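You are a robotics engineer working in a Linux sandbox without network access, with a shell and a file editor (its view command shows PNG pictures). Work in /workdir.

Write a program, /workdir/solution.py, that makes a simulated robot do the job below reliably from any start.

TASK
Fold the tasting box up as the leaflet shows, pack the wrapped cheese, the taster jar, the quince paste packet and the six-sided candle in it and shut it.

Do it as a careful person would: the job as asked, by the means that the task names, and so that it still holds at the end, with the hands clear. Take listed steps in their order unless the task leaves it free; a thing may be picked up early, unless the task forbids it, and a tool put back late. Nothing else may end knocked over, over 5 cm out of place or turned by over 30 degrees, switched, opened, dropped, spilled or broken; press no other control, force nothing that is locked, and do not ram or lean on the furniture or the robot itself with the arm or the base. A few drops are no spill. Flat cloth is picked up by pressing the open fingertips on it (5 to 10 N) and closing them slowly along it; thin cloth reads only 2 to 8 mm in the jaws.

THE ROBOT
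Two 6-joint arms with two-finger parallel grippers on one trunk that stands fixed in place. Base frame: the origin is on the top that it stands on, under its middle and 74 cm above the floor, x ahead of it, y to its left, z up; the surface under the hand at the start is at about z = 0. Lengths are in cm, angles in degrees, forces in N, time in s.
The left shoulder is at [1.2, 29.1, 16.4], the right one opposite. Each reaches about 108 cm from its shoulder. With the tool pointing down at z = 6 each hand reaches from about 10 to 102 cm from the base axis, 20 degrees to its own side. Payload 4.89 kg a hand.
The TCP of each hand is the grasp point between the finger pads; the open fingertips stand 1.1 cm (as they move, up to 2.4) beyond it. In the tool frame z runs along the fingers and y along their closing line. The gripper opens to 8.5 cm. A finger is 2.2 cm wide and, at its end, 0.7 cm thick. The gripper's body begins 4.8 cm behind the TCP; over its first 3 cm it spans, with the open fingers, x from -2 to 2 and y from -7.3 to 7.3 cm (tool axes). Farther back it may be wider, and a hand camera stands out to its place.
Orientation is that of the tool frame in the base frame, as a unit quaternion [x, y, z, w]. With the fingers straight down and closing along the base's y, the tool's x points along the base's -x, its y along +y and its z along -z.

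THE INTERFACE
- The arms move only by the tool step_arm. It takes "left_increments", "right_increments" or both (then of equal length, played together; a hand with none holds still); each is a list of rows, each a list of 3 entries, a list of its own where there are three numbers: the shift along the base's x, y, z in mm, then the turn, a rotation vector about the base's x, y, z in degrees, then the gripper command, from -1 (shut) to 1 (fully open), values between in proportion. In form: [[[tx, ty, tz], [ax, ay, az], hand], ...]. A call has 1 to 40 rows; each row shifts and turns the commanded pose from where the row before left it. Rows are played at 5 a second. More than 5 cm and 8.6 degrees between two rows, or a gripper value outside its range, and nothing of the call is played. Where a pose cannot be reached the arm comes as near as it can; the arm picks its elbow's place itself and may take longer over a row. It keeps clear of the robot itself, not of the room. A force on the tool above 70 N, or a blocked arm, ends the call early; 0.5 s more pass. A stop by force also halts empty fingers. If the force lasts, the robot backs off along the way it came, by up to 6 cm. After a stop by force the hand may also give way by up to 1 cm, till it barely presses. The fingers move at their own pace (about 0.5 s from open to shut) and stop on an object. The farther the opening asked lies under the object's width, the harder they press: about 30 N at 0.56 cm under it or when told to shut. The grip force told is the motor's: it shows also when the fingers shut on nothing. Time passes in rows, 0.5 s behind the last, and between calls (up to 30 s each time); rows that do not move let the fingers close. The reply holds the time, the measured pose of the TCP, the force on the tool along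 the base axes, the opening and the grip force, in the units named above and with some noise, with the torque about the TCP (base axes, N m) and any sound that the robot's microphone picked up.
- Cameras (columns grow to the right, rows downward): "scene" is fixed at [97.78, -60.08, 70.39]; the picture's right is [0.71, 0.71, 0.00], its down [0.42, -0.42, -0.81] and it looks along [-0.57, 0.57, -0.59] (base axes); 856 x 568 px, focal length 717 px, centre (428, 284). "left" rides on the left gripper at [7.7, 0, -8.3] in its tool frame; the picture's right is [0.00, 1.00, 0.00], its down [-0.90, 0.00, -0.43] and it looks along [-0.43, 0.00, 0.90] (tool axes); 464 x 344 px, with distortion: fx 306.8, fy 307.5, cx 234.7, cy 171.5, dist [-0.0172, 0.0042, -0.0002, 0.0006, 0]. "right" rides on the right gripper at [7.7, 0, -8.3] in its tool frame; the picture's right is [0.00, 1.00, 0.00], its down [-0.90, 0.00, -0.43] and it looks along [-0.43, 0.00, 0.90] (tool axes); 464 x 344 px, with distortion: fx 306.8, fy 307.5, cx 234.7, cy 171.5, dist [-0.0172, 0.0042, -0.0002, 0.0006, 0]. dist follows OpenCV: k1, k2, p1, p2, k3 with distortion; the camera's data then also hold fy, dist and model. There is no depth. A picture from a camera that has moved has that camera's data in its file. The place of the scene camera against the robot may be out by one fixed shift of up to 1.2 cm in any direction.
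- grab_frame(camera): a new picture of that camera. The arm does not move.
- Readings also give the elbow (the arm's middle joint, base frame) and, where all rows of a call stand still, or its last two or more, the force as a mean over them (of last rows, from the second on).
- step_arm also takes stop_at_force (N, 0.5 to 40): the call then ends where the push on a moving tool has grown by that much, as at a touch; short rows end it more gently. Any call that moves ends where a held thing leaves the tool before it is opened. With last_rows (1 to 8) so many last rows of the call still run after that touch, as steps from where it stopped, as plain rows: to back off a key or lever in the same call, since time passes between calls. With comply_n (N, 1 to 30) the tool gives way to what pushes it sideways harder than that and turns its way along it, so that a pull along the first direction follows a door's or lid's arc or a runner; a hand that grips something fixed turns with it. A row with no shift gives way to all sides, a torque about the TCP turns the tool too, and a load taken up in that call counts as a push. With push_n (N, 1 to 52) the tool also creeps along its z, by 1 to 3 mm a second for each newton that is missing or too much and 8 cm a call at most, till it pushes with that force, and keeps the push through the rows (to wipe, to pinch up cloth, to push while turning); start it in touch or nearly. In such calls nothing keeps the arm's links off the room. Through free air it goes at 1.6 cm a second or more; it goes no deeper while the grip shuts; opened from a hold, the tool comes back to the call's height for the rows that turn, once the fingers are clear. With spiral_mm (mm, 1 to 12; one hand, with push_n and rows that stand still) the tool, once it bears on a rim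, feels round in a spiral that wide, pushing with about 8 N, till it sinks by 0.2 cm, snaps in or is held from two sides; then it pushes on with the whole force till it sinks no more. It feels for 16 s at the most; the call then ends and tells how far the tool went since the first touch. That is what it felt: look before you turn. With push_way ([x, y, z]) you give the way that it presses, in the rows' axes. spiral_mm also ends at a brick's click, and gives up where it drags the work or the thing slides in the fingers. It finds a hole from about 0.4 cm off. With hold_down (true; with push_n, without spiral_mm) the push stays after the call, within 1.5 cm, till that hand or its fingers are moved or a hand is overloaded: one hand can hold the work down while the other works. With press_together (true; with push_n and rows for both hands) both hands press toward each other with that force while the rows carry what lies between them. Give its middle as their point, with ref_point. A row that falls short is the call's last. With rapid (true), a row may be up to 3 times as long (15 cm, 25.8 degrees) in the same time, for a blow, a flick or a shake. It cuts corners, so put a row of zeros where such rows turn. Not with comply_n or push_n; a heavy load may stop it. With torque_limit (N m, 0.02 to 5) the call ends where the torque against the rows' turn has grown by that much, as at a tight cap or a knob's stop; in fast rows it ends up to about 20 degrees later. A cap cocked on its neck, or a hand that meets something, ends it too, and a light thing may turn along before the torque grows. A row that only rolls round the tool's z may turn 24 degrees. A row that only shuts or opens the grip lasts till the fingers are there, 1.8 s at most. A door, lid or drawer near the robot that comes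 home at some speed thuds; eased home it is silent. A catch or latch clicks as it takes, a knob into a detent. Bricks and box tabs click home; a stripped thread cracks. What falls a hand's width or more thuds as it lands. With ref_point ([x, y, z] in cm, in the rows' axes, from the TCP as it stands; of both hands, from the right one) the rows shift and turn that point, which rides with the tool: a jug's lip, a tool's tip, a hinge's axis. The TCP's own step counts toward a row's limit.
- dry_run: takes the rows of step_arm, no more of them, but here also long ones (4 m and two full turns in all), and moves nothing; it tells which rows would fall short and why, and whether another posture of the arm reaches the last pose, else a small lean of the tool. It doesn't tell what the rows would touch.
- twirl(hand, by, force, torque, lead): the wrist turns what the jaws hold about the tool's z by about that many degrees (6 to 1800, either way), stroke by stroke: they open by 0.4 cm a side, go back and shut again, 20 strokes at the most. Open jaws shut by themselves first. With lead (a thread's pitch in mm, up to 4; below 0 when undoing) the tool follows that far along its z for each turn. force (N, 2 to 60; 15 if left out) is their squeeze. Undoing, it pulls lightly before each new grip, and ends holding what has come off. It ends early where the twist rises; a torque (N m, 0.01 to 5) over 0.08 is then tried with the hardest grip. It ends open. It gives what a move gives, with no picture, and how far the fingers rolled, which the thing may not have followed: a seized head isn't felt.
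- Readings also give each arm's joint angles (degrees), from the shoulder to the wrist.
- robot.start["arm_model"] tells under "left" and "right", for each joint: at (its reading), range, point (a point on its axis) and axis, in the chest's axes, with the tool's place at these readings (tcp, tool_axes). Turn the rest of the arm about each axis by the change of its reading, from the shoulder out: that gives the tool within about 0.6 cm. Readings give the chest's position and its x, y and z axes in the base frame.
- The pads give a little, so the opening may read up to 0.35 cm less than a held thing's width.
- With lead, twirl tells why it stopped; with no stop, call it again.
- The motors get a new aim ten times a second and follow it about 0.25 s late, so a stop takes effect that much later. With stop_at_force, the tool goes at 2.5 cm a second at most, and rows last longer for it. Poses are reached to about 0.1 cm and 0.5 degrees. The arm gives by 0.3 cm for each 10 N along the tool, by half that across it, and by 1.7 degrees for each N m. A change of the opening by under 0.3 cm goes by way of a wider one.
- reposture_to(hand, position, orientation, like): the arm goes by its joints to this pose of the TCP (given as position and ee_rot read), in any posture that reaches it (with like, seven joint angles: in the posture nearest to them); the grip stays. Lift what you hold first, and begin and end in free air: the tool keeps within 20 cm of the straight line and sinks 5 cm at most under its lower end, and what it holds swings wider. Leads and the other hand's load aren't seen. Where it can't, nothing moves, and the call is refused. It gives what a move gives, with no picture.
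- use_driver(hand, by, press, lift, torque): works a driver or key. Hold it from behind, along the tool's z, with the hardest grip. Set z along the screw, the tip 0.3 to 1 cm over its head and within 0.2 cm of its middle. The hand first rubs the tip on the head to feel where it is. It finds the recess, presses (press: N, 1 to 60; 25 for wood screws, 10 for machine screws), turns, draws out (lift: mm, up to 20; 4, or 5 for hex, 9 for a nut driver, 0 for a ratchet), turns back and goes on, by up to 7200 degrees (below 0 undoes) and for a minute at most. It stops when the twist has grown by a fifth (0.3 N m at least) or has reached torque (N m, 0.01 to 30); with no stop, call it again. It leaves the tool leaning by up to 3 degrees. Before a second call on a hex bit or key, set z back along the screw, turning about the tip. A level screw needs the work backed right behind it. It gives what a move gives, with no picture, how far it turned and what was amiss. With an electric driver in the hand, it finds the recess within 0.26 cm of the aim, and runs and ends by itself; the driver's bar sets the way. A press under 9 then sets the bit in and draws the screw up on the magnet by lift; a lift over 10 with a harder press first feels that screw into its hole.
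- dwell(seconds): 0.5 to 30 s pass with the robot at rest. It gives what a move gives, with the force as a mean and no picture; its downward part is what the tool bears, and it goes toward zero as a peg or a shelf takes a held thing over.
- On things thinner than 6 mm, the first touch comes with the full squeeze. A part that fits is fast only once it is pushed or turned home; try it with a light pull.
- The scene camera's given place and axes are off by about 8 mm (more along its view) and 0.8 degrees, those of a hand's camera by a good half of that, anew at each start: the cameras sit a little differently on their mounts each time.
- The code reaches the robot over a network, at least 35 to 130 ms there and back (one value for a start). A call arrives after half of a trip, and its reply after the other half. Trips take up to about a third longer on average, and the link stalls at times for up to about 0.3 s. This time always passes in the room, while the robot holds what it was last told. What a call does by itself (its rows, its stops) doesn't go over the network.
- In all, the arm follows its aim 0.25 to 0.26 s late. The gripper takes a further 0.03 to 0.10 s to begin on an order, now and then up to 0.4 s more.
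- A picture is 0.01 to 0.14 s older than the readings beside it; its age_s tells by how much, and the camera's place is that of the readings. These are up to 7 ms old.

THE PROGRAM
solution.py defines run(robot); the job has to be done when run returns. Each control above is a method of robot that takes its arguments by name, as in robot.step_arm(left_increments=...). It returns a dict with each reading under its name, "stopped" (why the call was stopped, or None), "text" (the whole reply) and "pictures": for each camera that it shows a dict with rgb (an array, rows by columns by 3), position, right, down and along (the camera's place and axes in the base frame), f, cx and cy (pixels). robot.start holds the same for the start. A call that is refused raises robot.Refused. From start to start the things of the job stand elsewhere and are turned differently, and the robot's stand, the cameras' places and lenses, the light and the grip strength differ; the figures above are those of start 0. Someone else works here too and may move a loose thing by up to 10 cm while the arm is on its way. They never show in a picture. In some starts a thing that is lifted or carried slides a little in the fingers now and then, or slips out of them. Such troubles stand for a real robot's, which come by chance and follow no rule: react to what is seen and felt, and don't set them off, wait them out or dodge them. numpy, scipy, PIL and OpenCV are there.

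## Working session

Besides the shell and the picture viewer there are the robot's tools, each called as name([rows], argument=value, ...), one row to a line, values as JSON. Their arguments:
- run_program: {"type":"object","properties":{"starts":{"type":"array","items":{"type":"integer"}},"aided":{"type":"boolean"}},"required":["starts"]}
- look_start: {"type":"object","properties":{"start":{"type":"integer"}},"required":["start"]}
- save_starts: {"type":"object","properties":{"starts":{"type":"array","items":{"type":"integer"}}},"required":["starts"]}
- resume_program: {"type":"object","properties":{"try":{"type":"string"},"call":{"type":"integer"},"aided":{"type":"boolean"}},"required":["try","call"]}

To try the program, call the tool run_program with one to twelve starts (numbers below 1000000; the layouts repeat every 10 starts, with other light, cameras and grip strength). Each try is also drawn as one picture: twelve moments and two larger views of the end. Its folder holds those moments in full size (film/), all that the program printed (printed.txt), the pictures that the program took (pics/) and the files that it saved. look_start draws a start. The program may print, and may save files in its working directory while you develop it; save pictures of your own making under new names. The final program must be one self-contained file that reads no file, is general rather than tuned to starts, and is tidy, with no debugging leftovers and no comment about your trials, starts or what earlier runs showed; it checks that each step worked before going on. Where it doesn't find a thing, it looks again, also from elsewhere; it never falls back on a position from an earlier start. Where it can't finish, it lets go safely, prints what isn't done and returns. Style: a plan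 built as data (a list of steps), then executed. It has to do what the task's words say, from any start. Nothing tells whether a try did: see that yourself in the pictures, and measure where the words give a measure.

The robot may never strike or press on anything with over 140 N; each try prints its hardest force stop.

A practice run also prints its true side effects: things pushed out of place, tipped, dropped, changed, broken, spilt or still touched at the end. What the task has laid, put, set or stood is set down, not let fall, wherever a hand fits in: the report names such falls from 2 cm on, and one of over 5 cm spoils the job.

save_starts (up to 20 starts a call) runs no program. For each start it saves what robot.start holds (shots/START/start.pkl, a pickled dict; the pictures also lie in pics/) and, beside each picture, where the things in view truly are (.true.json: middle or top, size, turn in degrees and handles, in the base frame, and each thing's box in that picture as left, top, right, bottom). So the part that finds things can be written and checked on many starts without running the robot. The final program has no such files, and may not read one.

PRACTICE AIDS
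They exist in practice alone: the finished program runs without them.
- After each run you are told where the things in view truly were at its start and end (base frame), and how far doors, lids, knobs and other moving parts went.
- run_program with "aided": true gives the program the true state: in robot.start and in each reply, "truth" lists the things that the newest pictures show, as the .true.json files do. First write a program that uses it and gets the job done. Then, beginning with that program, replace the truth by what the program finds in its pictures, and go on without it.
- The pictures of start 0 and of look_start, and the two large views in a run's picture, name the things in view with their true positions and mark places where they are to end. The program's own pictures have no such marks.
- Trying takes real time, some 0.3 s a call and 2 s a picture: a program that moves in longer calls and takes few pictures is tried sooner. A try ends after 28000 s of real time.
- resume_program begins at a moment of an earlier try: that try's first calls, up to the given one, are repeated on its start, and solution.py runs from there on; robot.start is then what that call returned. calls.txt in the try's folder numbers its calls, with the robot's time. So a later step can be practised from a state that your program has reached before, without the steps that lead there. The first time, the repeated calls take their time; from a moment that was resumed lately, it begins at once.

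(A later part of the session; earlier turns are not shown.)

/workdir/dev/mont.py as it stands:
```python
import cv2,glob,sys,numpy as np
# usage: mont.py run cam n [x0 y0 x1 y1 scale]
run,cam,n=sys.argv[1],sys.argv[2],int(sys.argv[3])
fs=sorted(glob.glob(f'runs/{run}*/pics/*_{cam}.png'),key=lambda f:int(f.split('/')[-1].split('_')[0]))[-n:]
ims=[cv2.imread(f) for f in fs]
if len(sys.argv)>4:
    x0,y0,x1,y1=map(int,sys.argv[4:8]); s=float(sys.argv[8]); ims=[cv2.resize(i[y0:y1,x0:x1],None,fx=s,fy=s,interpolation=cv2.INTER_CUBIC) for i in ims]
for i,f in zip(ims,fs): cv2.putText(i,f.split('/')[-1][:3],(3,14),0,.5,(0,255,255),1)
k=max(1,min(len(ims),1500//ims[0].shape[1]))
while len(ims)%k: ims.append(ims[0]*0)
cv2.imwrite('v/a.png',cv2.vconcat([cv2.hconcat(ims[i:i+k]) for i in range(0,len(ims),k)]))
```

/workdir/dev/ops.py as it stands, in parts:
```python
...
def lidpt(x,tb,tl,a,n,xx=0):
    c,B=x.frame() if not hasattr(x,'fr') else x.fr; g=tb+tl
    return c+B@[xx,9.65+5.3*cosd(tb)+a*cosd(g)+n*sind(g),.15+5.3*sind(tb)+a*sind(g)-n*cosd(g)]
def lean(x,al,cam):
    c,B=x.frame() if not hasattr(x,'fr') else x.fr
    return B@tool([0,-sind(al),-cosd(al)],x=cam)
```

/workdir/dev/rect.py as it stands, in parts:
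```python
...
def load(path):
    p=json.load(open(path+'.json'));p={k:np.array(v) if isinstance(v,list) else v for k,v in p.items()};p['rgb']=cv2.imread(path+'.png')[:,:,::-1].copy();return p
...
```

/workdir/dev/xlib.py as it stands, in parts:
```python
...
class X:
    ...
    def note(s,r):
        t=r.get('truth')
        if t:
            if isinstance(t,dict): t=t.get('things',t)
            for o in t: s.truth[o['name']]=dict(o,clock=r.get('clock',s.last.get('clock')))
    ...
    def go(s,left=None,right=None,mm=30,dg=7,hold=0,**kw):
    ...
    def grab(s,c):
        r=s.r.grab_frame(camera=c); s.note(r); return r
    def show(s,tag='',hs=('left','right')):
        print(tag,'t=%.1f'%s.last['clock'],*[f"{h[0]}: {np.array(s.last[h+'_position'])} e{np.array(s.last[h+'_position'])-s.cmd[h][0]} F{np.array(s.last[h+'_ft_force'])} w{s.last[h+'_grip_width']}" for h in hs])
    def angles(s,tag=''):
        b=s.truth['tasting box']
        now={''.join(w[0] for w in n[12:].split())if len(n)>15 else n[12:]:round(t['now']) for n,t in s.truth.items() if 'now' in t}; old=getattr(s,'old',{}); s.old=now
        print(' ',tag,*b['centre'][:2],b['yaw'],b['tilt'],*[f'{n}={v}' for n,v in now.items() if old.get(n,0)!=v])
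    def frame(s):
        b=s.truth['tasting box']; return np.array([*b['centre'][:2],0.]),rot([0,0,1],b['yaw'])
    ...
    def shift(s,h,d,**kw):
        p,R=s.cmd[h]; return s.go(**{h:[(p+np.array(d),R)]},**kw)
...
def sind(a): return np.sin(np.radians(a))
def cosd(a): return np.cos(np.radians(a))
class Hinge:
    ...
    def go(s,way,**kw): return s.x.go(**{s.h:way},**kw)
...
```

View /workdir/v/a.png

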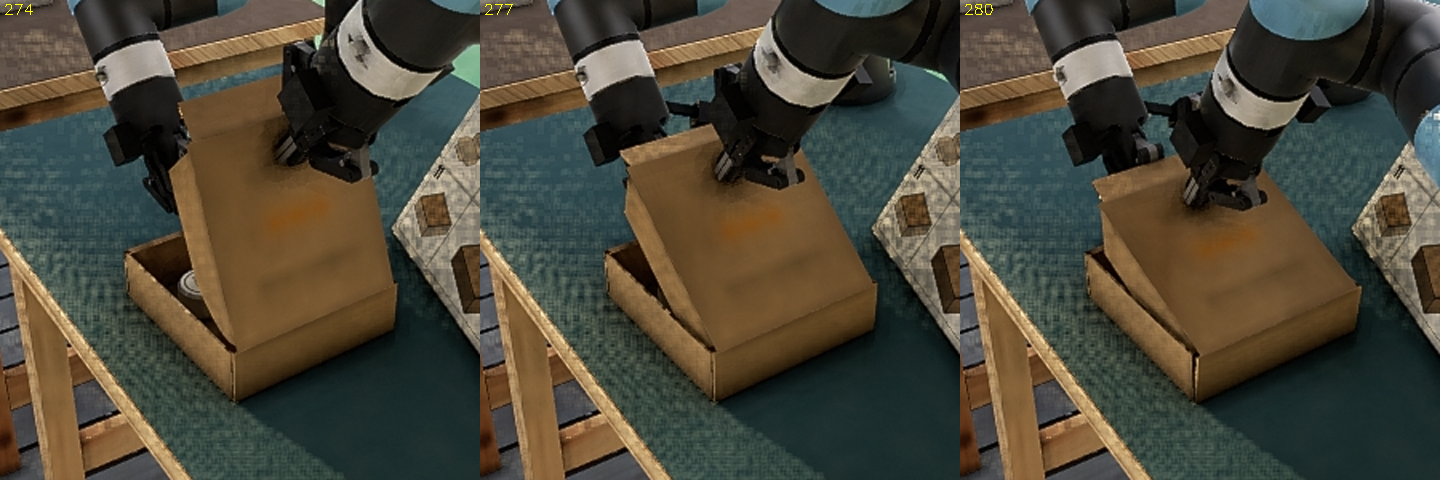

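```bash
cd /workdir; cat >> dev/ops.py <<'EOF'
def flappt(x,tb,tl,ph,s,n):
    c,B=x.fr; g=tb+tl+ph
    return lidpt(x,tb,tl,18.29,0)+B@[0,s*cosd(g)+n*sind(g),s*sind(g)-n*cosd(g)]
EOF
cat > dev/e26.py <<'EOF'
def run(robot):
    x=X(robot); x.grab('scene'); x.angles(); x.fr=x.frame(); c,B=x.fr
    def P(tb,tl,a=15,n=.4):
        al=np.interp(tb+tl,[40,90,180],[70,45,30]); R=lean(x,al,[-1,0,0]); return (lidpt(x,tb,tl,a,n)-2.38*R[:,2],R,-1)
    Q=lean(x,-55,[-1,0,0]); S=lambda tl,ph,s,n=.5:(flappt(x,89,tl,ph,s,n)-2.38*Q[:,2],Q,-1)
    x.shift('right',B@[0,-9,0]); x.go(left=[P(89,68)],hold=1); x.angles()
    p=S(68,45,3,2); x.go(right=[(p[0]+B@[0,-8,0],Q),p],hold=1); x.angles()
    for ph in (60,80,100):
        x.go(right=[S(68,ph-10,3),S(68,ph,3)],hold=1); x.show(f'flap {ph}'); x.angles()
    x.grab('scene')
    for tl in (72,76,79,81):
        x.go(left=[P(89,tl)],right=[S(tl,100,np.interp(tl,[72,81],[3,2]))],hold=2,mm=5); x.show(f'tuck {tl}'); x.angles()
    x.grab('scene'); x.shift('right',B@[0,-8,3],hold=1); x.angles()
    for tl in (85,88,91):
        x.go(left=[P(89,tl)],hold=2,mm=5); x.show(f'shut {tl}'); x.angles()
    x.grab('scene'); x.shift('left',[0,0,10],mm=10,hold=5); x.angles(); x.last=robot.dwell(seconds=10); x.note(x.last); x.grab('scene'); x.angles()
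EOF
cat dev/xlib.py dev/ops.py dev/e26.py > solution.py
```

```text
(no output)
```

resume_program(try="031_start5", call=227, aided=true)

```text
start 5: the program ran to its end; ended at 481 s after 21 calls; force stops 0; side effects: tasting box flap is still touched; picture: runs/032_start5/film.png
truly, at the start (base frame, cm): tasting box middle [48.5, -5.1, 0.2], turned 3.0 degrees; wrapped cheese middle [56.2, -30.7, 1.4], turned 122.0 degrees; tasting box inside top [48.5, -4.9, 0.3], turned 3.0 degrees; taster jar middle [33.1, -33.2, 1.6], turned -99.0 degrees; quince paste packet middle [25.3, -18.0, 1.2], turned -149.0 degrees; six-sided candle middle [61.3, 30.1, 1.3], turned 149.0 degrees; tasting box right front ear middle [61.0, -16.6, 0.2], turned to -0.0 degrees (shut 90.0, open 0.0); tasting box inner wall middle [49.6, -23.3, 0.2], turned to -0.0 degrees (shut 90.0, open 0.0); tasting box wall top middle [49.4, -20.4, 0.2], turned to -0.0 degrees (shut 90.0, open 0.0); tasting box front wall middle [49.2, -17.4, 0.2], turned to -0.0 degrees (shut 90.0, open 0.0); tasting box right lid wing middle [57.8, 20.0, 0.2], turned to 0.0 degrees (shut 90.0, open 0.0); tasting box lid middle [47.1, 19.0, 0.2], turned to 0.0 degrees (shut 90.0, open 0.0); tasting box right back ear middle [59.6, 7.8, 0.2], turned to 0.0 degrees (shut 90.0, open 0.0); tasting box back wall middle [47.8, 7.2, 0.2], turned to -0.0 degrees (shut 90.0, open 0.0); tasting box right side middle [60.3, -4.4, 0.2], turned to 0.0 degrees (shut 90.0, open 0.0); tasting box lid flap middle [46.4, 30.3, 0.2], turned to 0.0 degrees (shut 90.0, open 0.0)
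truly, at the end (base frame, cm): tasting box middle [47.4, -2.5, 0.2], turned 3.0 degrees; wrapped cheese middle [51.5, -6.3, 1.7], turned 78.0 degrees; tasting box inside top [47.4, -2.3, 0.3], turned 3.0 degrees; taster jar middle [43.5, 1.1, 1.9], turned 18.0 degrees; quince paste packet middle [43.9, -6.3, 1.5], turned -132.0 degrees; six-sided candle middle [51.0, 1.6, 1.6], turned 18.0 degrees; tasting box lid flap middle [47.8, -9.8, 15.4], turned to 31.8 degrees (shut 90.0, open 0.0); tasting box lid middle [47.3, 0.1, 10.4], turned to 63.7 degrees (shut 90.0, open 0.0); tasting box wall top middle [47.9, -11.8, 5.5], turned to 89.9 degrees (shut 90.0, open 0.0); tasting box front wall middle [47.9, -12.2, 2.8], turned to 89.5 degrees (shut 90.0, open 0.0); tasting box inner wall middle [47.9, -11.4, 2.8], turned to 89.3 degrees (shut 90.0, open 0.0); tasting box right lid wing middle [56.0, -0.9, 8.8], turned to 90.4 degrees (shut 90.0, open 0.0); tasting box left lid wing middle [38.7, -1.8, 8.8], turned to 89.9 degrees (shut 90.0, open 0.0); tasting box right side middle [56.6, -2.0, 2.8], turned to 89.2 degrees (shut 90.0, open 0.0); tasting box left side middle [38.2, -3.0, 2.8], turned to 89.2 degrees (shut 90.0, open 0.0); tasting box back wall middle [46.9, 7.5, 2.8], turned to 83.5 degrees (shut 90.0, open 0.0)
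truly, parts that move: tasting box right front ear turns from 90 (shut) to 0 (open) degrees: -0 at the start, -0 to -0 on the way, -0 at the end; tasting box inner wall turns from 90 (shut) to 0 (open) degrees: -0 at the start, -0 to 89.3 on the way, 89.3 at the end; tasting box wall top turns from 90 (shut) to 0 (open) degrees: -0 at the start, -0 to 90 on the way, 89.9 at the end; tasting box front wall turns from 90 (shut) to 0 (open) degrees: -0 at the start, -0 to 89.5 on the way, 89.5 at the end; tasting box right lid wing turns from 90 (shut) to 0 (open) degrees: 0 at the start, 0 to 90.5 on the way, 90.4 at the end; tasting box lid turns from 90 (shut) to 0 (open) degrees: 0 at the start, 0 to 89.3 on the way, 63.7 at the end; tasting box right back ear turns from 90 (shut) to 0 (open) degrees: 0 at the start, 0 to 90 on the way, 89.1 at the end; tasting box back wall turns from 90 (shut) to 0 (open) degrees: -0 at the start, -0 to 90.5 on the way, 83.5 at the end
   47.5 -3.2 3.0 0 fw=90 wt=90 iw=89 lid=61 lf=49 llw=90 rlw=90 ls=89 rs=89 bw=90 lbe=90 rbe=90
   47.5 -3.2 3.0 0 lid=66
   47.5 -3.2 3.0 0
flap 60 t=452.4 l: [47.6  -5.81 13.57] e[-0.04 -0.03 -0.09] F[0.  0.5 0. ] w0.0 r: [ 48.11 -14.95  12.6 ] e[-0.   -0.03  0.05] F[0.4 0.5 0.3] w0.01
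   47.5 -3.2 3.0 0 lf=57
flap 80 t=453.6 l: [47.6  -5.81 13.57] e[-0.04 -0.03 -0.09] F[-1.2 -0.5  0.1] w0.0 r: [ 48.05 -14.36  11.75] e[-0.03 -0.08  0.03] F[-0.1  0.2  0.7] w0.01
   47.4 -3.1 3.0 0 lid=71 lf=67 bw=87 lbe=89 rbe=89
flap 100 t=454.8 l: [47.59 -5.81 13.57] e[-0.05 -0.03 -0.09] F[-0.3 -0.6  0. ] w0.0 r: [ 48.06 -13.41  11.16] e[ 0.03 -0.02  0.01] F[-0.3 -1.1  0.9] w0.01
   47.4 -2.7 3.0 0 lid=73 lf=76 bw=85
tuck 72 t=456.5 l: [47.71 -6.21 12.63] e[ 0.05 -0.01 -0.07] F[-0.4 -0.6 -0.4] w0.0 r: [ 48.07 -13.71   9.88] e[ 0.02 -0.06 -0.  ] F[ 0.3 -0.7 -0.2] w0.01
   47.4 -2.6 3.0 0 lid=76 bw=86
tuck 76 t=458.1 l: [47.7  -6.56 11.67] e[ 0.02 -0.   -0.06] F[0.1 0.5 0.4] w0.0 r: [ 48.07 -13.84   9.06] e[ 0.02 -0.06  0.01] F[ 0.8 -1.1 -0.9] w0.01
   47.4 -2.5 3.0 0 lid=79 lf=72
tuck 79 t=459.5 l: [47.77 -6.81 10.86] e[ 0.08 -0.03 -0.12] F[ 0.3 -0.4 -0.2] w0.0 r: [ 48.03 -13.9    8.41] e[-0.03 -0.04 -0.  ] F[ 0.3 -0.1 -0.2] w0.01
   47.4 -2.5 3.0 0 lid=82 lf=67 bw=87
tuck 81 t=460.9 l: [47.75 -6.98 10.39] e[ 0.06 -0.07 -0.08] F[-0.8 -0.1  0.9] w0.0 r: [ 48.03 -14.02   8.01] e[-0.03 -0.12  0.02] F[-0.5 -0.9 -0.4] w0.01
   47.4 -2.5 3.0 0 lid=84 lf=64
   47.4 -2.5 3.0 0 lid=83 lf=56
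shut 85 t=463.9 l: [47.75 -7.13  9.35] e[ 0.05 -0.03 -0.1 ] F[0.5 0.3 0.1] w0.0 r: [ 48.51 -22.    10.97] e[ 0.03 -0.11 -0.02] F[-0.3  0.5  0.5] w0.01
   47.4 -2.5 3.0 0 lid=86 lf=52 bw=88 lbe=90 rbe=90
shut 88 t=465.3 l: [47.84 -7.26  8.67] e[ 0.13 -0.06 -0.01] F[-0.2 -0.5  3.9] w0.0 r: [ 48.52 -22.    10.97] e[ 0.04 -0.11 -0.02] F[-0.4 -0.4 -0.2] w0.01
   47.4 -2.5 3.0 0 lid=88 lf=36 bw=89
shut 91 t=466.7 l: [47.83 -7.29  8.17] e[ 0.12 -0.03  0.26] F[-2.4  0.5  8. ] w0.0 r: [ 48.51 -22.    10.97] e[ 0.03 -0.11 -0.02] F[-0.2 -0.1  0.1] w0.01
   47.4 -2.5 3.0 0 fw=89 lid=89 lf=10
   47.4 -2.5 3.0 0 fw=90 lid=64 lf=32 bw=84 lbe=89 rbe=89
   47.4 -2.5 3.0 0
```

```bash
cd /workdir; cat >> dev/ops.py <<'EOF'
def vblock(x,tl,back=0,zz=3.8):
    c,B=x.fr; al=min(np.arange(0,80,.1),key=lambda a:abs(zz+8.5*sind(a)-5.6-(8.5*cosd(a)-.25)/np.tan(np.radians(tl))))
    R=lean(x,al,[-1,0,0]); return (c+B@[0,9.9+back-4.25*cosd(al),zz+4.25*sind(al)]-1.1*R[:,2],R,1)
EOF
cat > dev/e27.py <<'EOF'
def run(robot):
    x=X(robot); x.grab('scene'); x.angles(); x.fr=x.frame(); c,B=x.fr
    Q=lean(x,-55,[-1,0,0]); S=lambda tl,ph,s,n=.5:(flappt(x,89,tl,ph,s,n)-2.38*Q[:,2],Q,-1)
    x.shift('right',B@[0,-9,0]); x.shift('left',B@[0,16,6],hold=2); x.angles()
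    x.go(left=[vblock(x,40,7)],hold=2); x.angles(); x.go(left=[vblock(x,40,0)],hold=2,mm=10); x.angles()
    x.go(left=[vblock(x,t) for t in (50,60,68)],hold=2); x.show(); x.angles()
    p=S(68,45,3,2); x.go(right=[(p[0]+B@[0,-8,0],Q),p],hold=1); x.angles()
    for ph in (60,80,100):
        x.go(right=[S(68,ph-10,3),S(68,ph,3)],hold=1); x.show(f'flap {ph}'); x.angles()
    x.grab('scene')
    for tl in (72,76,79,81):
        x.go(left=[vblock(x,tl)],right=[S(tl,100,np.interp(tl,[72,81],[3,2]))],hold=2,mm=5); x.show(f'tuck {tl}'); x.angles()
    x.grab('scene'); x.shift('right',B@[0,-8,3],hold=1); x.angles()
    for tl in (85,88,91,93):
        x.go(left=[vblock(x,tl)],hold=2,mm=5); x.show(f'shut {tl}'); x.angles()
    x.grab('scene'); x.shift('left',B@[0,4,10],mm=10,hold=5); x.angles(); x.last=robot.dwell(seconds=10); x.note(x.last); x.grab('scene'); x.angles()
EOF
cat dev/xlib.py dev/ops.py dev/e27.py > solution.py
```

```text
(no output)
```

resume_program(try="031_start5", call=227, aided=true)

```text
start 5: the program ran to its end; ended at 486 s after 25 calls; force stops 0; side effects: tasting box lid is still touched; picture: runs/033_start5/film.png
truly, at the start (base frame, cm): tasting box middle [48.5, -5.1, 0.2], turned 3.0 degrees; wrapped cheese middle [56.2, -30.7, 1.4], turned 122.0 degrees; tasting box inside top [48.5, -4.9, 0.3], turned 3.0 degrees; taster jar middle [33.1, -33.2, 1.6], turned -99.0 degrees; quince paste packet middle [25.3, -18.0, 1.2], turned -149.0 degrees; six-sided candle middle [61.3, 30.1, 1.3], turned 149.0 degrees; tasting box right front ear middle [61.0, -16.6, 0.2], turned to -0.0 degrees (shut 90.0, open 0.0); tasting box inner wall middle [49.6, -23.3, 0.2], turned to -0.0 degrees (shut 90.0, open 0.0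); tasting box wall top middle [49.4, -20.4, 0.2], turned to -0.0 degrees (shut 90.0, open 0.0); tasting box front wall middle [49.2, -17.4, 0.2], turned to -0.0 degrees (shut 90.0, open 0.0); tasting box right lid wing middle [57.8, 20.0, 0.2], turned to 0.0 degrees (shut 90.0, open 0.0); tasting box lid middle [47.1, 19.0, 0.2], turned to 0.0 degrees (shut 90.0, open 0.0); tasting box right back ear middle [59.6, 7.8, 0.2], turned to 0.0 degrees (shut 90.0, open 0.0); tasting box back wall middle [47.8, 7.2, 0.2], turned to -0.0 degrees (shut 90.0, open 0.0); tasting box right side middle [60.3, -4.4, 0.2], turned to 0.0 degrees (shut 90.0, open 0.0); tasting box lid flap middle [46.4, 30.3, 0.2], turned to 0.0 degrees (shut 90.0, open 0.0)
truly, at the end (base frame, cm): tasting box middle [47.5, -3.3, 0.2], turned 3.0 degrees; tasting box back wall middle [47.1, 6.4, 2.8], turned to 90.3 degrees (shut 90.0, open 0.0); tasting box lid middle [47.5, -2.8, 6.0], turned to 86.3 degrees (shut 90.0, open 0.0); tasting box left back ear middle [40.8, 5.8, 2.8], turned to 89.8 degrees (shut 90.0, open 0.0); tasting box lid flap middle [48.0, -13.7, 5.2], turned to 40.0 degrees (shut 90.0, open 0.0); tasting box wall top middle [47.9, -12.6, 5.5], turned to 89.7 degrees (shut 90.0, open 0.0); tasting box left lid wing middle [38.8, -3.6, 3.9], turned to 90.3 degrees (shut 90.0, open 0.0); tasting box right lid wing middle [56.2, -2.9, 3.9], turned to 90.4 degrees (shut 90.0, open 0.0); tasting box left side middle [38.3, -3.7, 2.8], turned to 89.2 degrees (shut 90.0, open 0.0); tasting box right side middle [56.7, -2.8, 2.8], turned to 89.2 degrees (shut 90.0, open 0.0); tasting box front wall middle [47.9, -12.9, 2.8], turned to 89.5 degrees (shut 90.0, open 0.0); leaflet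 middle [23.9, 14.9, 13.3], turned 73.0 degrees
truly, parts that move: tasting box right front ear turns from 90 (shut) to 0 (open) degrees: -0 at the start, -0 to -0 on the way, -0 at the end; tasting box inner wall turns from 90 (shut) to 0 (open) degrees: -0 at the start, -0 to 89.3 on the way, 89.3 at the end; tasting box wall top turns from 90 (shut) to 0 (open) degrees: -0 at the start, -0 to 90 on the way, 89.7 at the end; tasting box front wall turns from 90 (shut) to 0 (open) degrees: -0 at the start, -0 to 89.7 on the way, 89.5 at the end; tasting box right lid wing turns from 90 (shut) to 0 (open) degrees: 0 at the start, 0 to 90.5 on the way, 90.4 at the end; tasting box lid turns from 90 (shut) to 0 (open) degrees: 0 at the start, 0 to 87.5 on the way, 86.3 at the end; tasting box right back ear turns from 90 (shut) to 0 (open) degrees: 0 at the start, 0 to 90 on the way, 89.8 at the end; tasting box back wall turns from 90 (shut) to 0 (open) degrees: -0 at the start, -0 to 90.5 on the way, 90.3 at the end
.5 -3.2 3.0 0 lid=43 bw=89 lbe=90 rbe=90
 t=456.8 l: [47.17  3.61  6.95] e[ 0.03 -0.1  -0.07] F[-0.7 -0.7  0.6] w8.51 r: [ 48.43 -23.94   4.43] e[-0.02 -0.    0.06] F[-0.7 -0.2 -0.2] w0.01
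   47.5 -3.2 3.0 0 lid=68 bw=90
   47.5 -3.2 3.0 0 lid=67
flap 60 t=460.2 l: [47.17  3.62  6.94] e[ 0.03 -0.09 -0.08] F[-0.4 -0.6 -0.3] w8.51 r: [ 48.08 -15.02  12.51] e[-0.03 -0.1  -0.04] F[-0.3  0.3  0. ] w0.01
   47.5 -3.2 3.0 0 lid=68 lf=54
flap 80 t=461.4 l: [47.17  3.62  6.94] e[ 0.03 -0.09 -0.08] F[-0.3 -0.4  0.1] w8.51 r: [ 48.09 -14.34  11.73] e[ 0.01 -0.06  0.01] F[ 0.4 -1.2  0.7] w0.01
   47.5 -3.2 3.0 0 lid=71 lf=67 bw=88
flap 100 t=462.6 l: [47.17  3.71  6.95] e[ 0.03  0.   -0.07] F[-0.3  3.2 -0.6] w8.51 r: [ 48.12 -13.52  11.18] e[ 0.09 -0.13  0.03] F[ 0.9 -3.1  1. ] w0.01
   47.5 -3.2 3.0 0 lid=72 lf=86 bw=86 lbe=89 rbe=89
tuck 72 t=464.2 l: [47.19  3.52  6.78] e[ 0.04  0.01 -0.05] F[0.1 2.9 1.3] w8.51 r: [ 48.12 -13.74   9.99] e[ 0.07 -0.09  0.11] F[-0.3 -3.1  1. ] w0.01
   47.5 -3.2 3.0 0 lid=77
tuck 76 t=465.6 l: [47.19  3.31  6.59] e[ 0.03 -0.01 -0.03] F[0.4 2.  1.7] w8.51 r: [ 48.09 -13.94   9.18] e[ 0.04 -0.16  0.13] F[ 2.1 -1.6  1.5] w0.01
   47.5 -3.2 3.0 0 lid=79 lf=85 bw=87
tuck 79 t=467.1 l: [47.19  3.21  6.73] e[0.03 0.02 0.28] F[-1.4  6.5  8.5] w8.57 r: [ 48.13 -14.09   8.57] e[ 0.07 -0.23  0.16] F[ 0.5 -4.   5.6] w0.01
   47.5 -3.3 3.0 0
tuck 81 t=468.2 l: [47.23  3.15  6.8 ] e[0.06 0.04 0.46] F[-4.1  7.4 13.1] w8.6 r: [ 48.17 -14.19   8.22] e[ 0.11 -0.29  0.23] F[ 0.8 -8.3  8.4] w0.01
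   47.5 -3.3 3.0 0
   47.5 -3.3 3.0 0 lid=82 lf=56 bw=89 lbe=90 rbe=90
shut 85 t=470.9 l: [47.17  2.89  6.09] e[-0.01 -0.06 -0.  ] F[ 0.9 -0.6  1. ] w8.52 r: [ 48.5  -21.85  11.02] e[0.02 0.04 0.03] F[ 0.   0.4 -0.2] w0.01
   47.5 -3.3 3.0 0 lid=84 lf=55 bw=90
shut 88 t=472.1 l: [47.22  2.77  5.99] e[ 0.04 -0.07  0.08] F[-1.2  0.8  4.4] w8.56 r: [ 48.5  -21.85  11.02] e[0.02 0.04 0.03] F[ 0.4  0.8 -0.3] w0.01
   47.5 -3.3 3.0 0 lid=86 lf=43
shut 91 t=473.3 l: [47.26  2.57  5.99] e[ 0.07 -0.17  0.28] F[-1.5  0.1  7.6] w8.57 r: [ 48.5  -21.85  11.02] e[0.02 0.04 0.03] F[-0.1 -0.6 -0.1] w0.01
   47.5 -3.3 3.0 0 lid=87 lf=34
shut 93 t=474.5 l: [47.28  2.49  6.01] e[ 0.09 -0.19  0.44] F[-1.2 -1.1 11.2] w8.64 r: [ 48.49 -21.87  11.03] e[0.01 0.02 0.04] F[ 0.4 -0.2 -0.4] w0.01
   47.5 -3.3 3.0 0 lid=88 lf=25
STOPPED stopped in row 3 (left hand): the held thing left the tool; the commanded pose is now the measured one
   47.5 -3.3 3.0 0 lid=86 lf=40
   47.5 -3.3 3.0 0
```

```bash
cd /workdir; grep -n "" runs/033_start5/calls.txt | sed -n '226,240p'; cat > dev/e28.py <<'EOF'
def run(robot):
    x=X(robot); x.grab('scene'); x.angles(); x.fr=x.frame(); c,B=x.fr
    Q=lean(x,-55,[-1,0,0]); S=lambda y,z:(c+B@[0,y,z]-2.38*Q[:,2],Q,-1)
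    x.shift('right',B@[0,-9,0]); x.shift('left',B@[0,16,6],hold=2); x.angles()
    x.go(left=[vblock(x,40,7)],hold=2); x.angles(); x.go(left=[vblock(x,40,0)],hold=2,mm=10); x.angles()
    x.go(left=[vblock(x,t,-.1) for t in (50,60,68)],hold=2); x.show(); x.angles()
    x.go(right=[S(-19,13),S(-11.5,12.5)],hold=1); x.angles()
    for y,z in ((-9.8,10.5),(-8.3,9.5),(-7.4,9.3)):
        x.go(right=[S(y,z)],hold=2); x.show(f'flap {y}'); x.angles()
    x.grab('scene')
    for tl,y,z in ((72,-7.6,8.3),(76,-7.9,7.3),(79,-8.2,6.8),(81,-8.4,6.6)):
        x.go(left=[vblock(x,tl,-.1)],right=[S(y,z)],hold=2,mm=5); x.show(f'tuck {tl}'); x.angles()
    x.grab('scene'); x.shift('right',B@[0,-8,3],hold=1); x.angles()
    for tl in (85,88,91,93):
        x.go(left=[vblock(x,tl,-.1)],hold=2,mm=5); x.show(f'shut {tl}'); x.angles()
    x.grab('scene'); x.shift('left',B@[0,4,10],mm=10,hold=5); x.shift('left',B@[0,2,3],mm=10,hold=5); x.angles(); x.last=robot.dwell(seconds=10); x.note(x.last); x.grab('scene'); x.angles()
EOF
cat dev/xlib.py dev/ops.py dev/e28.py > solution.py
```

```text
226:226 445.1 s grab_frame
227:227 446.7 s step_arm
228:228 446.8 s grab_frame
229:229 448.0 s step_arm
230:230 450.2 s step_arm
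231:231 452.2 s step_arm
232:232 454.6 s step_arm
233:233 456.8 s step_arm
234:234 459.0 s step_arm
235:235 460.2 s step_arm
236:236 461.4 s step_arm
237:237 462.6 s step_arm
238:238 462.6 s grab_frame
239:239 464.2 s step_arm
240:240 465.6 s step_arm
```

resume_program(try="031_start5", call=227, aided=true)

```text
start 5: the program ran to its end; ended at 492 s after 26 calls; force stops 0; side effects: none; picture: runs/034_start5/film.png
truly, at the start (base frame, cm): tasting box middle [48.5, -5.1, 0.2], turned 3.0 degrees; wrapped cheese middle [56.2, -30.7, 1.4], turned 122.0 degrees; tasting box inside top [48.5, -4.9, 0.3], turned 3.0 degrees; taster jar middle [33.1, -33.2, 1.6], turned -99.0 degrees; quince paste packet middle [25.3, -18.0, 1.2], turned -149.0 degrees; six-sided candle middle [61.3, 30.1, 1.3], turned 149.0 degrees; tasting box right front ear middle [61.0, -16.6, 0.2], turned to -0.0 degrees (shut 90.0, open 0.0); tasting box inner wall middle [49.6, -23.3, 0.2], turned to -0.0 degrees (shut 90.0, open 0.0); tasting box wall top middle [49.4, -20.4, 0.2], turned to -0.0 degrees (shut 90.0, open 0.0); tasting box front wall middle [49.2, -17.4, 0.2], turned to -0.0 degrees (shut 90.0, open 0.0); tasting box right lid wing middle [57.8, 20.0, 0.2], turned to 0.0 degrees (shut 90.0, open 0.0); tasting box lid middle [47.1, 19.0, 0.2], turned to 0.0 degrees (shut 90.0, open 0.0); tasting box right back ear middle [59.6, 7.8, 0.2], turned to 0.0 degrees (shut 90.0, open 0.0); tasting box back wall middle [47.8, 7.2, 0.2], turned to -0.0 degrees (shut 90.0, open 0.0); tasting box right side middle [60.3, -4.4, 0.2], turned to 0.0 degrees (shut 90.0, open 0.0); tasting box lid flap middle [46.4, 30.3, 0.2], turned to 0.0 degrees (shut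 90.0, open 0.0)
truly, at the end (base frame, cm): tasting box middle [47.5, -3.3, 0.2], turned 3.0 degrees; tasting box wall top middle [47.9, -12.7, 5.5], turned to 89.8 degrees (shut 90.0, open 0.0); tasting box front wall middle [47.9, -13.0, 2.8], turned to 89.5 degrees (shut 90.0, open 0.0); tasting box inner wall middle [47.9, -12.3, 2.8], turned to 89.4 degrees (shut 90.0, open 0.0); tasting box lid flap middle [47.9, -11.9, 2.6], turned to 86.8 degrees (shut 90.0, open 0.0); tasting box back wall middle [47.0, 6.4, 2.8], turned to 88.8 degrees (shut 90.0, open 0.0); tasting box left back ear middle [40.8, 5.7, 2.8], turned to 89.5 degrees (shut 90.0, open 0.0); tasting box lid middle [47.4, -2.7, 5.1], turned to 93.2 degrees (shut 90.0, open 0.0); tasting box left lid wing middle [38.8, -3.4, 3.0], turned to 90.4 degrees (shut 90.0, open 0.0); tasting box right lid wing middle [56.1, -2.6, 3.0], turned to 90.4 degrees (shut 90.0, open 0.0); tasting box left side middle [38.3, -3.7, 2.8], turned to 89.5 degrees (shut 90.0, open 0.0); tasting box right side middle [56.6, -2.9, 2.8], turned to 89.5 degrees (shut 90.0, open 0.0); leaflet middle [23.9, 14.9, 13.3], turned 73.0 degrees
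truly, parts that move: tasting box right front ear turns from 90 (shut) to 0 (open) degrees: -0 at the start, -0 to -0 on the way, -0 at the end; tasting box inner wall turns from 90 (shut) to 0 (open) degrees: -0 at the start, -0 to 89.4 on the way, 89.4 at the end; tasting box wall top turns from 90 (shut) to 0 (open) degrees: -0 at the start, -0 to 90 on the way, 89.8 at the end; tasting box front wall turns from 90 (shut) to 0 (open) degrees: -0 at the start, -0 to 89.5 on the way, 89.5 at the end; tasting box right lid wing turns from 90 (shut) to 0 (open) degrees: 0 at the start, 0 to 90.5 on the way, 90.4 at the end; tasting box lid turns from 90 (shut) to 0 (open) degrees: 0 at the start, 0 to 93.2 on the way, 93.2 at the end; tasting box right back ear turns from 90 (shut) to 0 (open) degrees: 0 at the start, 0 to 90.1 on the way, 89.5 at the end; tasting box back wall turns from 90 (shut) to 0 (open) degrees: -0 at the start, -0 to 90.5 on the way, 88.8 at the end
lw=90 ls=89 rs=89 bw=90
   47.5 -3.2 3.0 0 lid=35 bw=58 lbe=87 rbe=87
   47.5 -3.2 3.0 0 lid=36 bw=60
   47.5 -3.2 3.0 0 lid=42 bw=90 lbe=90 rbe=90
 t=456.8 l: [47.2   3.51  6.95] e[ 0.06 -0.1  -0.07] F[-0.1  0.5  0. ] w8.51 r: [ 48.44 -23.93   4.43] e[-0.01  0.01  0.06] F[-0.7 -0.2 -0.2] w0.01
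   47.5 -3.3 3.0 0 lid=68
   47.5 -3.3 3.0 0
flap -9.8 t=460.2 l: [47.19  3.52  6.94] e[ 0.05 -0.09 -0.08] F[-0.5 -0.4 -0.4] w8.51 r: [ 48.1  -15.03  11.86] e[-0.01 -0.1  -0.01] F[-0.4 -0.2  0.1] w0.01
   47.5 -3.3 3.0 0 lf=61
flap -8.3 t=461.4 l: [47.18  3.57  6.94] e[ 0.04 -0.04 -0.08] F[0.6 3.1 0.2] w8.51 r: [ 48.06 -13.54  10.93] e[ 0.02 -0.1   0.06] F[ 2.1 -2.4  1.4] w0.01
   47.4 -3.3 3.0 0 lid=71 lf=92 bw=88
flap -7.4 t=462.6 l: [47.19  3.61  6.94] e[ 0.05  0.   -0.08] F[-0.1  5.4 -0.6] w8.51 r: [ 48.07 -12.65  10.74] e[ 0.08 -0.11  0.07] F[-0.4 -4.3  1.2] w0.01
   47.5 -3.3 3.0 0 lid=72 lf=112 bw=87 lbe=89 rbe=89
tuck 72 t=464.3 l: [47.21  3.44  6.84] e[0.06 0.03 0.01] F[-0.2  3.3  1.4] w8.51 r: [ 48.09 -12.84   9.75] e[ 0.09 -0.1   0.08] F[-1.2 -3.8  0.8] w0.01
   47.5 -3.3 3.0 0 lid=75
tuck 76 t=465.9 l: [47.22  3.21  6.63] e[ 0.06 -0.01  0.01] F[0.  2.6 1.9] w8.56 r: [ 48.08 -13.17   8.7 ] e[ 0.06 -0.13  0.03] F[ 1.2 -2.2 -1. ] w0.01
   47.5 -3.3 3.0 0 lid=78 lf=111 bw=88 lbe=90 rbe=90
tuck 79 t=467.3 l: [47.23  3.03  6.54] e[ 0.06 -0.07  0.09] F[-0.3  3.   4.1] w8.56 r: [ 48.06 -13.49   8.16] e[ 0.03 -0.15 -0.01] F[ 1.4 -3.  -0.5] w0.01
   47.5 -3.3 3.0 0 lid=79 lf=107 bw=89
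tuck 81 t=468.5 l: [47.2   2.99  6.5 ] e[ 0.03 -0.02  0.16] F[0.6 3.1 5.5] w8.6 r: [ 48.09 -13.7    7.89] e[ 0.05 -0.16 -0.08] F[ 0.2 -3.2 -1.8] w0.01
   47.5 -3.3 3.0 0 lid=81 lf=102 bw=88
   47.5 -3.3 3.0 0 lid=82 lf=94 bw=89
shut 85 t=471.1 l: [47.21  2.77  6.05] e[ 0.03 -0.08 -0.04] F[-0.5  0.5  1.7] w8.5 r: [ 48.49 -21.49  10.98] e[0.03 0.03 0.01] F[-0.1  0.   0.2] w0.01
   47.5 -3.3 3.0 0 lid=85 bw=90
shut 88 t=472.4 l: [47.2   2.71  5.91] e[ 0.01 -0.03  0.  ] F[-0.7  1.   0.8] w8.5 r: [ 48.49 -21.48  10.98] e[0.03 0.04 0.01] F[-0.5  0.7  0.5] w0.01
   47.5 -3.3 3.0 0 lid=88 bw=89
shut 91 t=473.6 l: [47.18  2.6   5.69] e[-0.01 -0.04 -0.02] F[ 0.8 -0.7  0.1] w8.5 r: [ 48.49 -21.49  10.99] e[0.03 0.03 0.02] F[0.  0.  0.3] w0.01
   47.4 -3.3 3.0 0 lid=92
shut 93 t=474.8 l: [47.32  2.55  5.59] e[ 0.12 -0.03  0.02] F[1.  0.7 3.1] w8.5 r: [ 48.49 -21.48  10.99] e[0.03 0.04 0.02] F[ 0.2 -0.2  0.2] w0.01
   47.5 -3.3 3.0 0 lid=93 ls=90 rs=90
   47.5 -3.3 3.0 0 lf=87
   47.5 -3.3 3.0 0
```

```bash
cd /workdir
python3 dev/mont.py 034 scene 4 250 130 620 430 1.0; grep -c . runs/034_start5/printed.txt; grep -h TEXT runs/034_start5/printed.txt
```

```text
32
```

View /workdir/runs/034_start5/film.png

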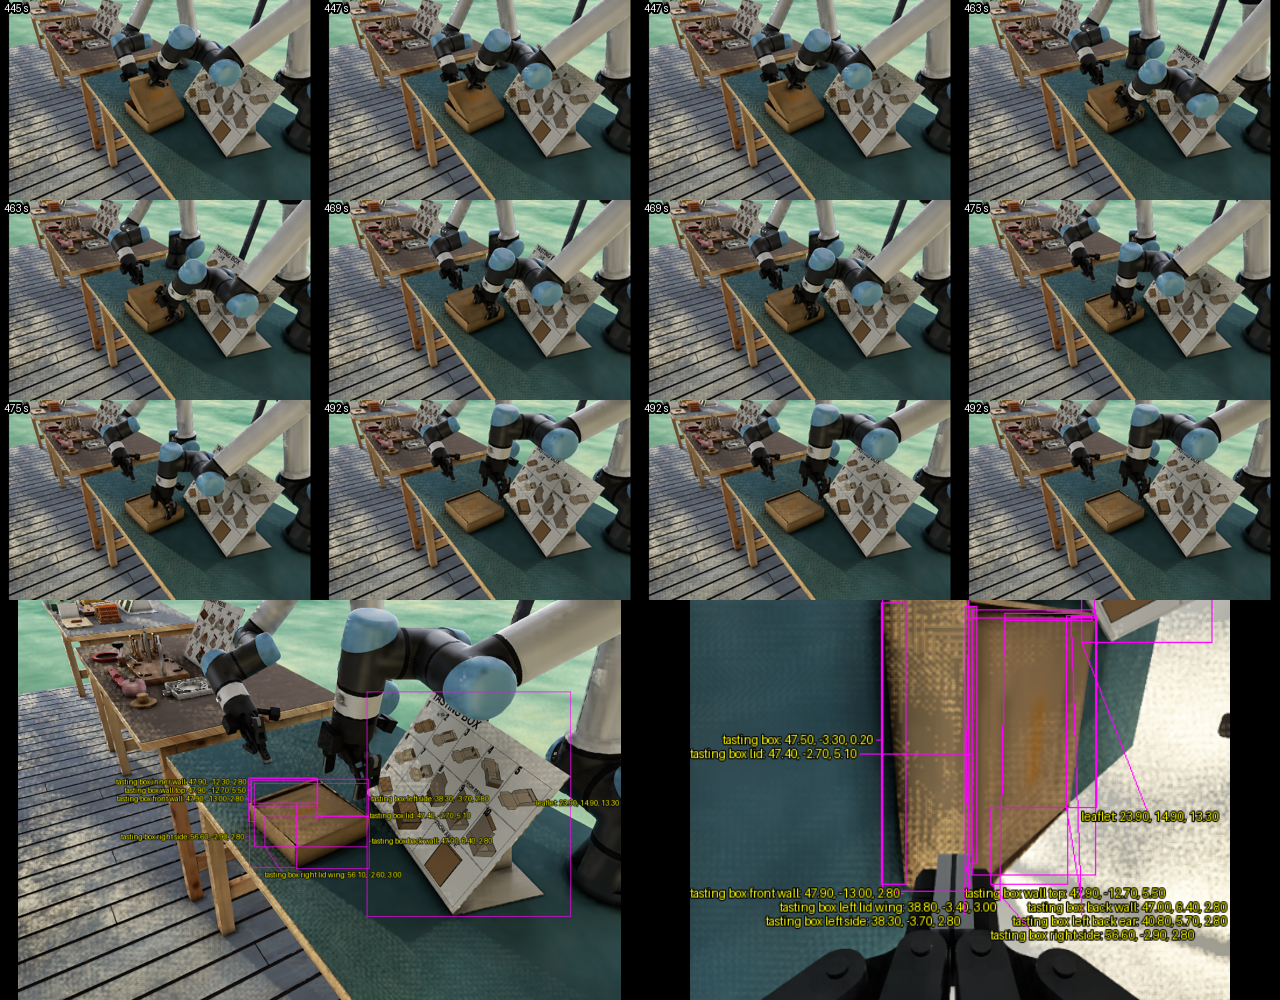

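```bash
cd /workdir; cat dev/rect.py; python3 - <<'EOF'
import pickle,json,glob,numpy as np
np.set_printoptions(precision=1,suppress=True,linewidth=200)
for k in range(10):
    s=pickle.load(open(f'shots/{k}/start.pkl','rb'))
    print(k,'L',np.array(s['left_position']),np.array(s['left_ee_rot']).round(2),np.array(s['left_joint angles']),'R',np.array(s['right_position']),np.array(s['right_joint angles']),'cam',np.array(s['pictures']['scene']['position']),s['pictures']['scene']['f'])
    T={}
    for f in glob.glob(f'shots/{k}/pics/*.true.json'):
        d=json.load(open(f)); 
        for o in (d if isinstance(d,list) else d['things']): T[o['name']]=o
    print('   ',{n[:8]:(*o['centre'][:2],o['yaw']) for n,o in T.items() if 'yaw' in o and 'centre' in o})
print(s.keys()); print(s['pictures']['left'].keys()); print(s['arm_model']['left']); print(s['text'][-1500:])
EOF
```

```text
import json,numpy as np,cv2
def load(path):
    p=json.load(open(path+'.json'));p={k:np.array(v) if isinstance(v,list) else v for k,v in p.items()};p['rgb']=cv2.imread(path+'.png')[:,:,::-1].copy();return p
def proj(p,P):
    D=P-p['position'];z=D@p['along'];x=(D@p['right'])/z;y=(D@p['down'])/z
    if 'dist' in p:
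        k1,k2,p1,p2,k3=p['dist'];r=x*x+y*y;s=1+k1*r+k2*r*r+k3*r**3
        x,y=x*s+2*p1*x*y+p2*(r+2*x*x),y*s+p1*(r+2*y*y)+2*p2*x*y
    return p['cx']+p['f']*x,p['cy']+p.get('fy',p['f'])*y
0 L [64.5  6.2 24.1] [0. 1. 0. 0.] [20.2 25.9  0.  73.5 99.4 90.  20.2] R [ 52.  -44.1  24.6] [-19.5  -5.2   0.  109.8 104.6  90.  -19.5] cam [ 97.8 -60.1  70.4] 717.2
    {'tasting ': (50.6, -12.3, -15.0), 'wrapped ': (29.0, -40.2, 36.0), 'taster j': (40.3, -36.4, -117.0), 'quince p': (24.7, -26.8, -24.0), 'six-side': (31.4, 38.2, 139.0)}
1 L [47.4 -2.1 24.6] [0. 1. 0. 0.] [ 34.   14.7   0.   88.1 102.9  90.   34. ] R [ 28.  -26.9  33.8] [  4.3 -36.6   0.  115.6  78.9  90.    4.3] cam [ 69.8 -56.8  89. ] 588.6
    {'tasting ': (52.5, -8.8, 4.0), 'wrapped ': (42.9, -44.1, -136.0), 'taster j': (34.4, -40.1, -14.0), 'quince p': (45.2, -35.8, 4.0), 'six-side': (39.9, 36.2, 111.0)}
2 L [55.9  5.3 26.4] [0. 1. 0. 0.] [23.9 16.1  0.  83.5 99.7 90.  23.9] R [ 45.1 -41.8  30.4] [-19.8 -16.9   0.  110.6  93.7  90.  -19.8] cam [ 66.4 -43.6  87.9] 598.7
    {'tasting ': (27.6, 7.6, 33.0), 'taster j': (27.4, -25.4, -93.0), 'six-side': (30.0, 39.7, -102.0)}
3 L [55.  11.2 33.1] [0. 1. 0. 0.] [18.7  9.6  0.  81.9 91.5 90.  18.7] R [ 70.4 -38.5  25.2] [ -8.8  20.    0.   80.2 100.2  90.1  -8.8] cam [ 87.3 -48.7  83.6] 536.5
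    {'tasting ': (18.3, 2.4, -25.0), 'quince p': (2.9, -24.8, 141.0), 'six-side': (20.2, 42.8, 27.0)}
4 L [55.6  7.6 31.2] [0. 1. 0. 0.] [21.9 13.2  0.  80.2 93.4 90.  21.9] R [ 64.5 -46.8  33.3] [-17.9  10.7   0.   80.3  91.   90.  -17.8] cam [-9.4  0.2 81.9] 380.0
    {'tasting ': (21.7, 0.8, 25.0), 'wrapped ': (28.5, -25.4, -63.0), 'taster j': (16.9, -22.3, -96.0), 'six-side': (29.9, 50.5, 105.0)}
5 L [54.1 14.7 33.4] [0. 1. 0. 0.] [15.5  6.1  0.  85.5 91.5 90.  15.5] R [ 65.3 -28.2  27.2] [ 0.4 14.6  0.  84.4 99.  90.   0.4] cam [89.4 67.  59.9] 631.8
    {'tasting ': (48.5, -5.1, 3.0), 'wrapped ': (56.2, -30.7, 122.0), 'taster j': (33.1, -33.2, -99.0), 'quince p': (25.3, -18.0, -149.0), 'six-side': (61.3, 30.1, 149.0)}
6 L [60.1 19.  32.3] [0. 1. 0. 0.] [ 9.8 10.8  0.  81.5 92.3 90.   9.8] R [ 59.2 -30.4  34. ] [-1.9  4.9  0.  85.9 90.8 90.  -1.9] cam [114.6 -77.4 138.9] 780.3
    {'tasting ': (24.5, 4.2, 14.0), 'wrapped ': (32.5, -22.5, 180.0), 'taster j': (32.4, -33.4, -11.0), 'quince p': (16.8, -25.2, 166.0), 'six-side': (31.4, 57.7, -137.0)}
7 L [53.4 17.2 25. ] [0. 1. 0. 0.] [ 13.1   5.1   0.   99.  104.1  90.   13.1] R [ 66.1 -44.3  27.4] [-15.1  13.4   0.   85.5  99.   90.  -15. ] cam [ 76.  -43.6  97.2] 780.3
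    {'tasting ': (21.0, 2.1, -20.0), 'taster j': (3.9, -17.0, 63.0), 'quince p': (27.2, -20.8, 144.0), 'six-side': (30.4, 44.6, 129.0)}
8 L [28.9 76.5 27.6] [0. 1. 0. 0.] [-75.4 -13.    0.  111.8  98.8  90.  -75.4] R [46.5  9.3 31.7] [39.8 20.3  0.  70.2 90.5 90.  39.8] cam [-72.  106.7 152.6] 780.3
    {'tasting ': (11.6, 24.3, -179.0), 'wrapped ': (0.9, 61.5, 66.0), 'taster j': (32.3, 39.2, -58.0), 'quince p': (20.7, 59.7, 12.0), 'six-side': (2.9, -24.9, 41.0), 'leaflet': (39.9, 3.7, -87.0)}
9 L [46.7 -8.4 32.9] [0. 1. 0. 0.] [39.1 19.5  0.  69.6 89.1 90.  39.1] R [ 32.2 -78.6  25.5] [-71.7  -7.1   0.  110.2 103.2  90.  -71.7] cam [ 109.5 -110.5  101.8] 780.3
    {'tasting ': (48.8, -20.9, -8.0), 'wrapped ': (61.1, -45.7, 150.0), 'taster j': (45.6, -47.3, 123.0), 'quince p': (27.1, -37.2, 101.0), 'six-side': (38.6, 24.0, -139.0), 'leaflet': (17.9, 1.4, 89.0)}
dict_keys(['stopped', 'text', 'clock', 'left_position', 'left_ee_rot', 'left_ft_force', 'left_wrist_torque', 'left_grip_width', 'left_grasp_force', 'left_joint angles', 'left_elbow', 'right_position', 'right_ee_rot', 'right_ft_force', 'right_wrist_torque', 'right_grip_width', 'right_grasp_force', 'right_joint angles', 'right_elbow', 'chest position', 'chest axes', 'pictures', 'arm_model'])
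dict_keys(['position', 'right', 'down', 'along', 'f', 'cx', 'cy', 'fy', 'dist', 'model', 'age_s', 'rgb'])
{'at': [39.11, 19.51, 0.0, 69.59, 89.1, 90.0, 39.11], 'range': [[-170.0, 170.0], [-95.0, 112.0], [0.0, 0.0], [2.0, 164.0], [-66.0, 273.0], [-170.0, 170.0], [-175.0, 175.0]], 'point': [[6.0, 42.0, 0.0], [-2.71, 31.29, 0.0], [-2.71, 31.29, 0.0], [16.57, 32.5, 40.06], [46.98, 7.78, 40.68], [38.97, -2.08, 40.68], [46.73, -8.38, 30.68]], 'axis': [[0.0, 0.0, -1.0], [0.6308, 0.7759, 0.0], [0.0, 0.0, 0.0], [0.6308, 0.7759, 0.0], [-0.6308, -0.7759, 0.0], [0.7759, -0.6308, 0.0001], [0.0, 0.0001, 1.0]], 'slides': [False, False, False, False, False, False, False], 'tcp': [46.73, -8.39, 16.48], 'tool_axes': [[-1.0, 0.0, 0.0], [0.0, 1.0, -0.0001], [0.0, -0.0001, -1.0]]}
clock: 0.0
left_position: [46.74, -8.38, 32.87]
left_ee_rot: [0.0, 1.0, 0.0, 0.0]
left_ft_force: [0.2, -0.1, -0.6]
left_wrist_torque: [-0.02, 0.0, 0.0]
left_grip_width: 8.52
left_grasp_force: 0.0
left_joint angles: [39.1, 19.5, 0.0, 69.6, 89.1, 90.0, 39.1]
left_elbow: [16.65, 32.65, 56.59]
right_position: [32.21, -78.58, 25.47]
right_ee_rot: [0.0, 1.0, -0.001, 0.0]
right_ft_force: [-0.1, -0.8, 0.1]
right_wrist_torque: [0.03, 0.0, -0.02]
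right_grip_width: 8.53
right_grasp_force: 0.1
right_joint angles: [-71.7, -7.1, 0.0, 110.2, 103.2, 90.0, -71.7]
right_elbow: [4.94, -36.85, 58.55]
chest position: [-0.0, -0.0, 16.38]
chest axes: [[1.0, 0.0, 0.0], [0.0, 1.0, 0.0], [0.0, 0.0, 1.0]]
```

```bash
cd /workdir; python3 - <<'EOF'
import cv2
ims=[cv2.imread(f'shots/{k}/pics/000_scene.png') for k in (2,4,7,8)]
cv2.imwrite('v/a.png',cv2.vconcat([cv2.hconcat(ims[:2]),cv2.hconcat(ims[2:])]))
EOF
cat dev/e21.py; tail -30 runs/027_start5/printed.txt | cut -c1-400
```

```text
def dry(x,h,p,R):
    p0,R0=x.cmd[h]; up=np.array([0,0,14.])
    rv=Rot.from_matrix(R@R0.T).as_rotvec(degrees=True)
    r=x.r.dry_run(**{h+'_increments':[[list((p+up-p0)*10),list(rv),-1],[[0,0,-140.],[0,0,0],-1]]})
    return r['text']
def run(robot):
    x=X(robot); x.g['right']=-1; x.grab('scene'); free(x,'left',14); c,B=x.frame(); first=True
    for name,z,xd in (('y45 cam+x',[0,-.7,-.7],[1,0,0]),('y45 cam-x',[0,-.7,-.7],[-1,0,0]),('y45 camdown',[0,-.7,-.7],[0,1,0]),('y30x20 cam+x',[-.3,-.48,-.82],[1,0,0]),('y30x20 cam-x',[-.3,-.48,-.82],[-1,0,0]),('y30x20 camdown',[-.3,-.48,-.82],[.3,.48,0]),('vert cam+y',[0,0,-1],[0,1,0])):
        R=B@tool(z,x=xd); out=[]
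        for dx in (4,7,10,13,16):
            t=dry(x,'left',c+B@[dx,-9.25,5.6]-2.38*R[:,2],R)
            if first: print(t); first=False
            m=re.search(r'row \d+: ([^;]*); short by ([\d.]+)',t); out.append(f'{dx}:{m.group(1)[-9:]} {m.group(2)}' if m else f'{dx}:ok')
        print(name,out)
left hand would fall short: row 1, 2 (row 1: joint 6 at its end (1 is at the shoulder); short by 2.8 cm and 38.0 degrees; another posture of the arm reaches the last pose)
y45 cam+x ['4:shoulder) 2.8', '7:shoulder) 3.0', '10:shoulder) 3.2', '13:shoulder) 3.5', '16:shoulder) 3.8']
y45 cam-x ['4:other arm 2.8', '7:ok', '10:ok', '13:ok', '16:ok']
y45 camdown ['4:other arm 2.3', '7:ok', '10:ok', '13:ok', '16:ok']
y30x20 cam+x ['4:ok', '7:ok', '10:ok', '13:ok', '16:ok']
y30x20 cam-x ['4:other arm 3.6', '7:ok', '10:ok', '13:ok', '16:ok']
y30x20 camdown ['4:other arm 0.5', '7:ok', '10:ok', '13:ok', '16:ok']
vert cam+y ['4:other arm 7.7', '7:other arm 8.2', '10:other arm 7.9', '13:ok', '16:ok']
```

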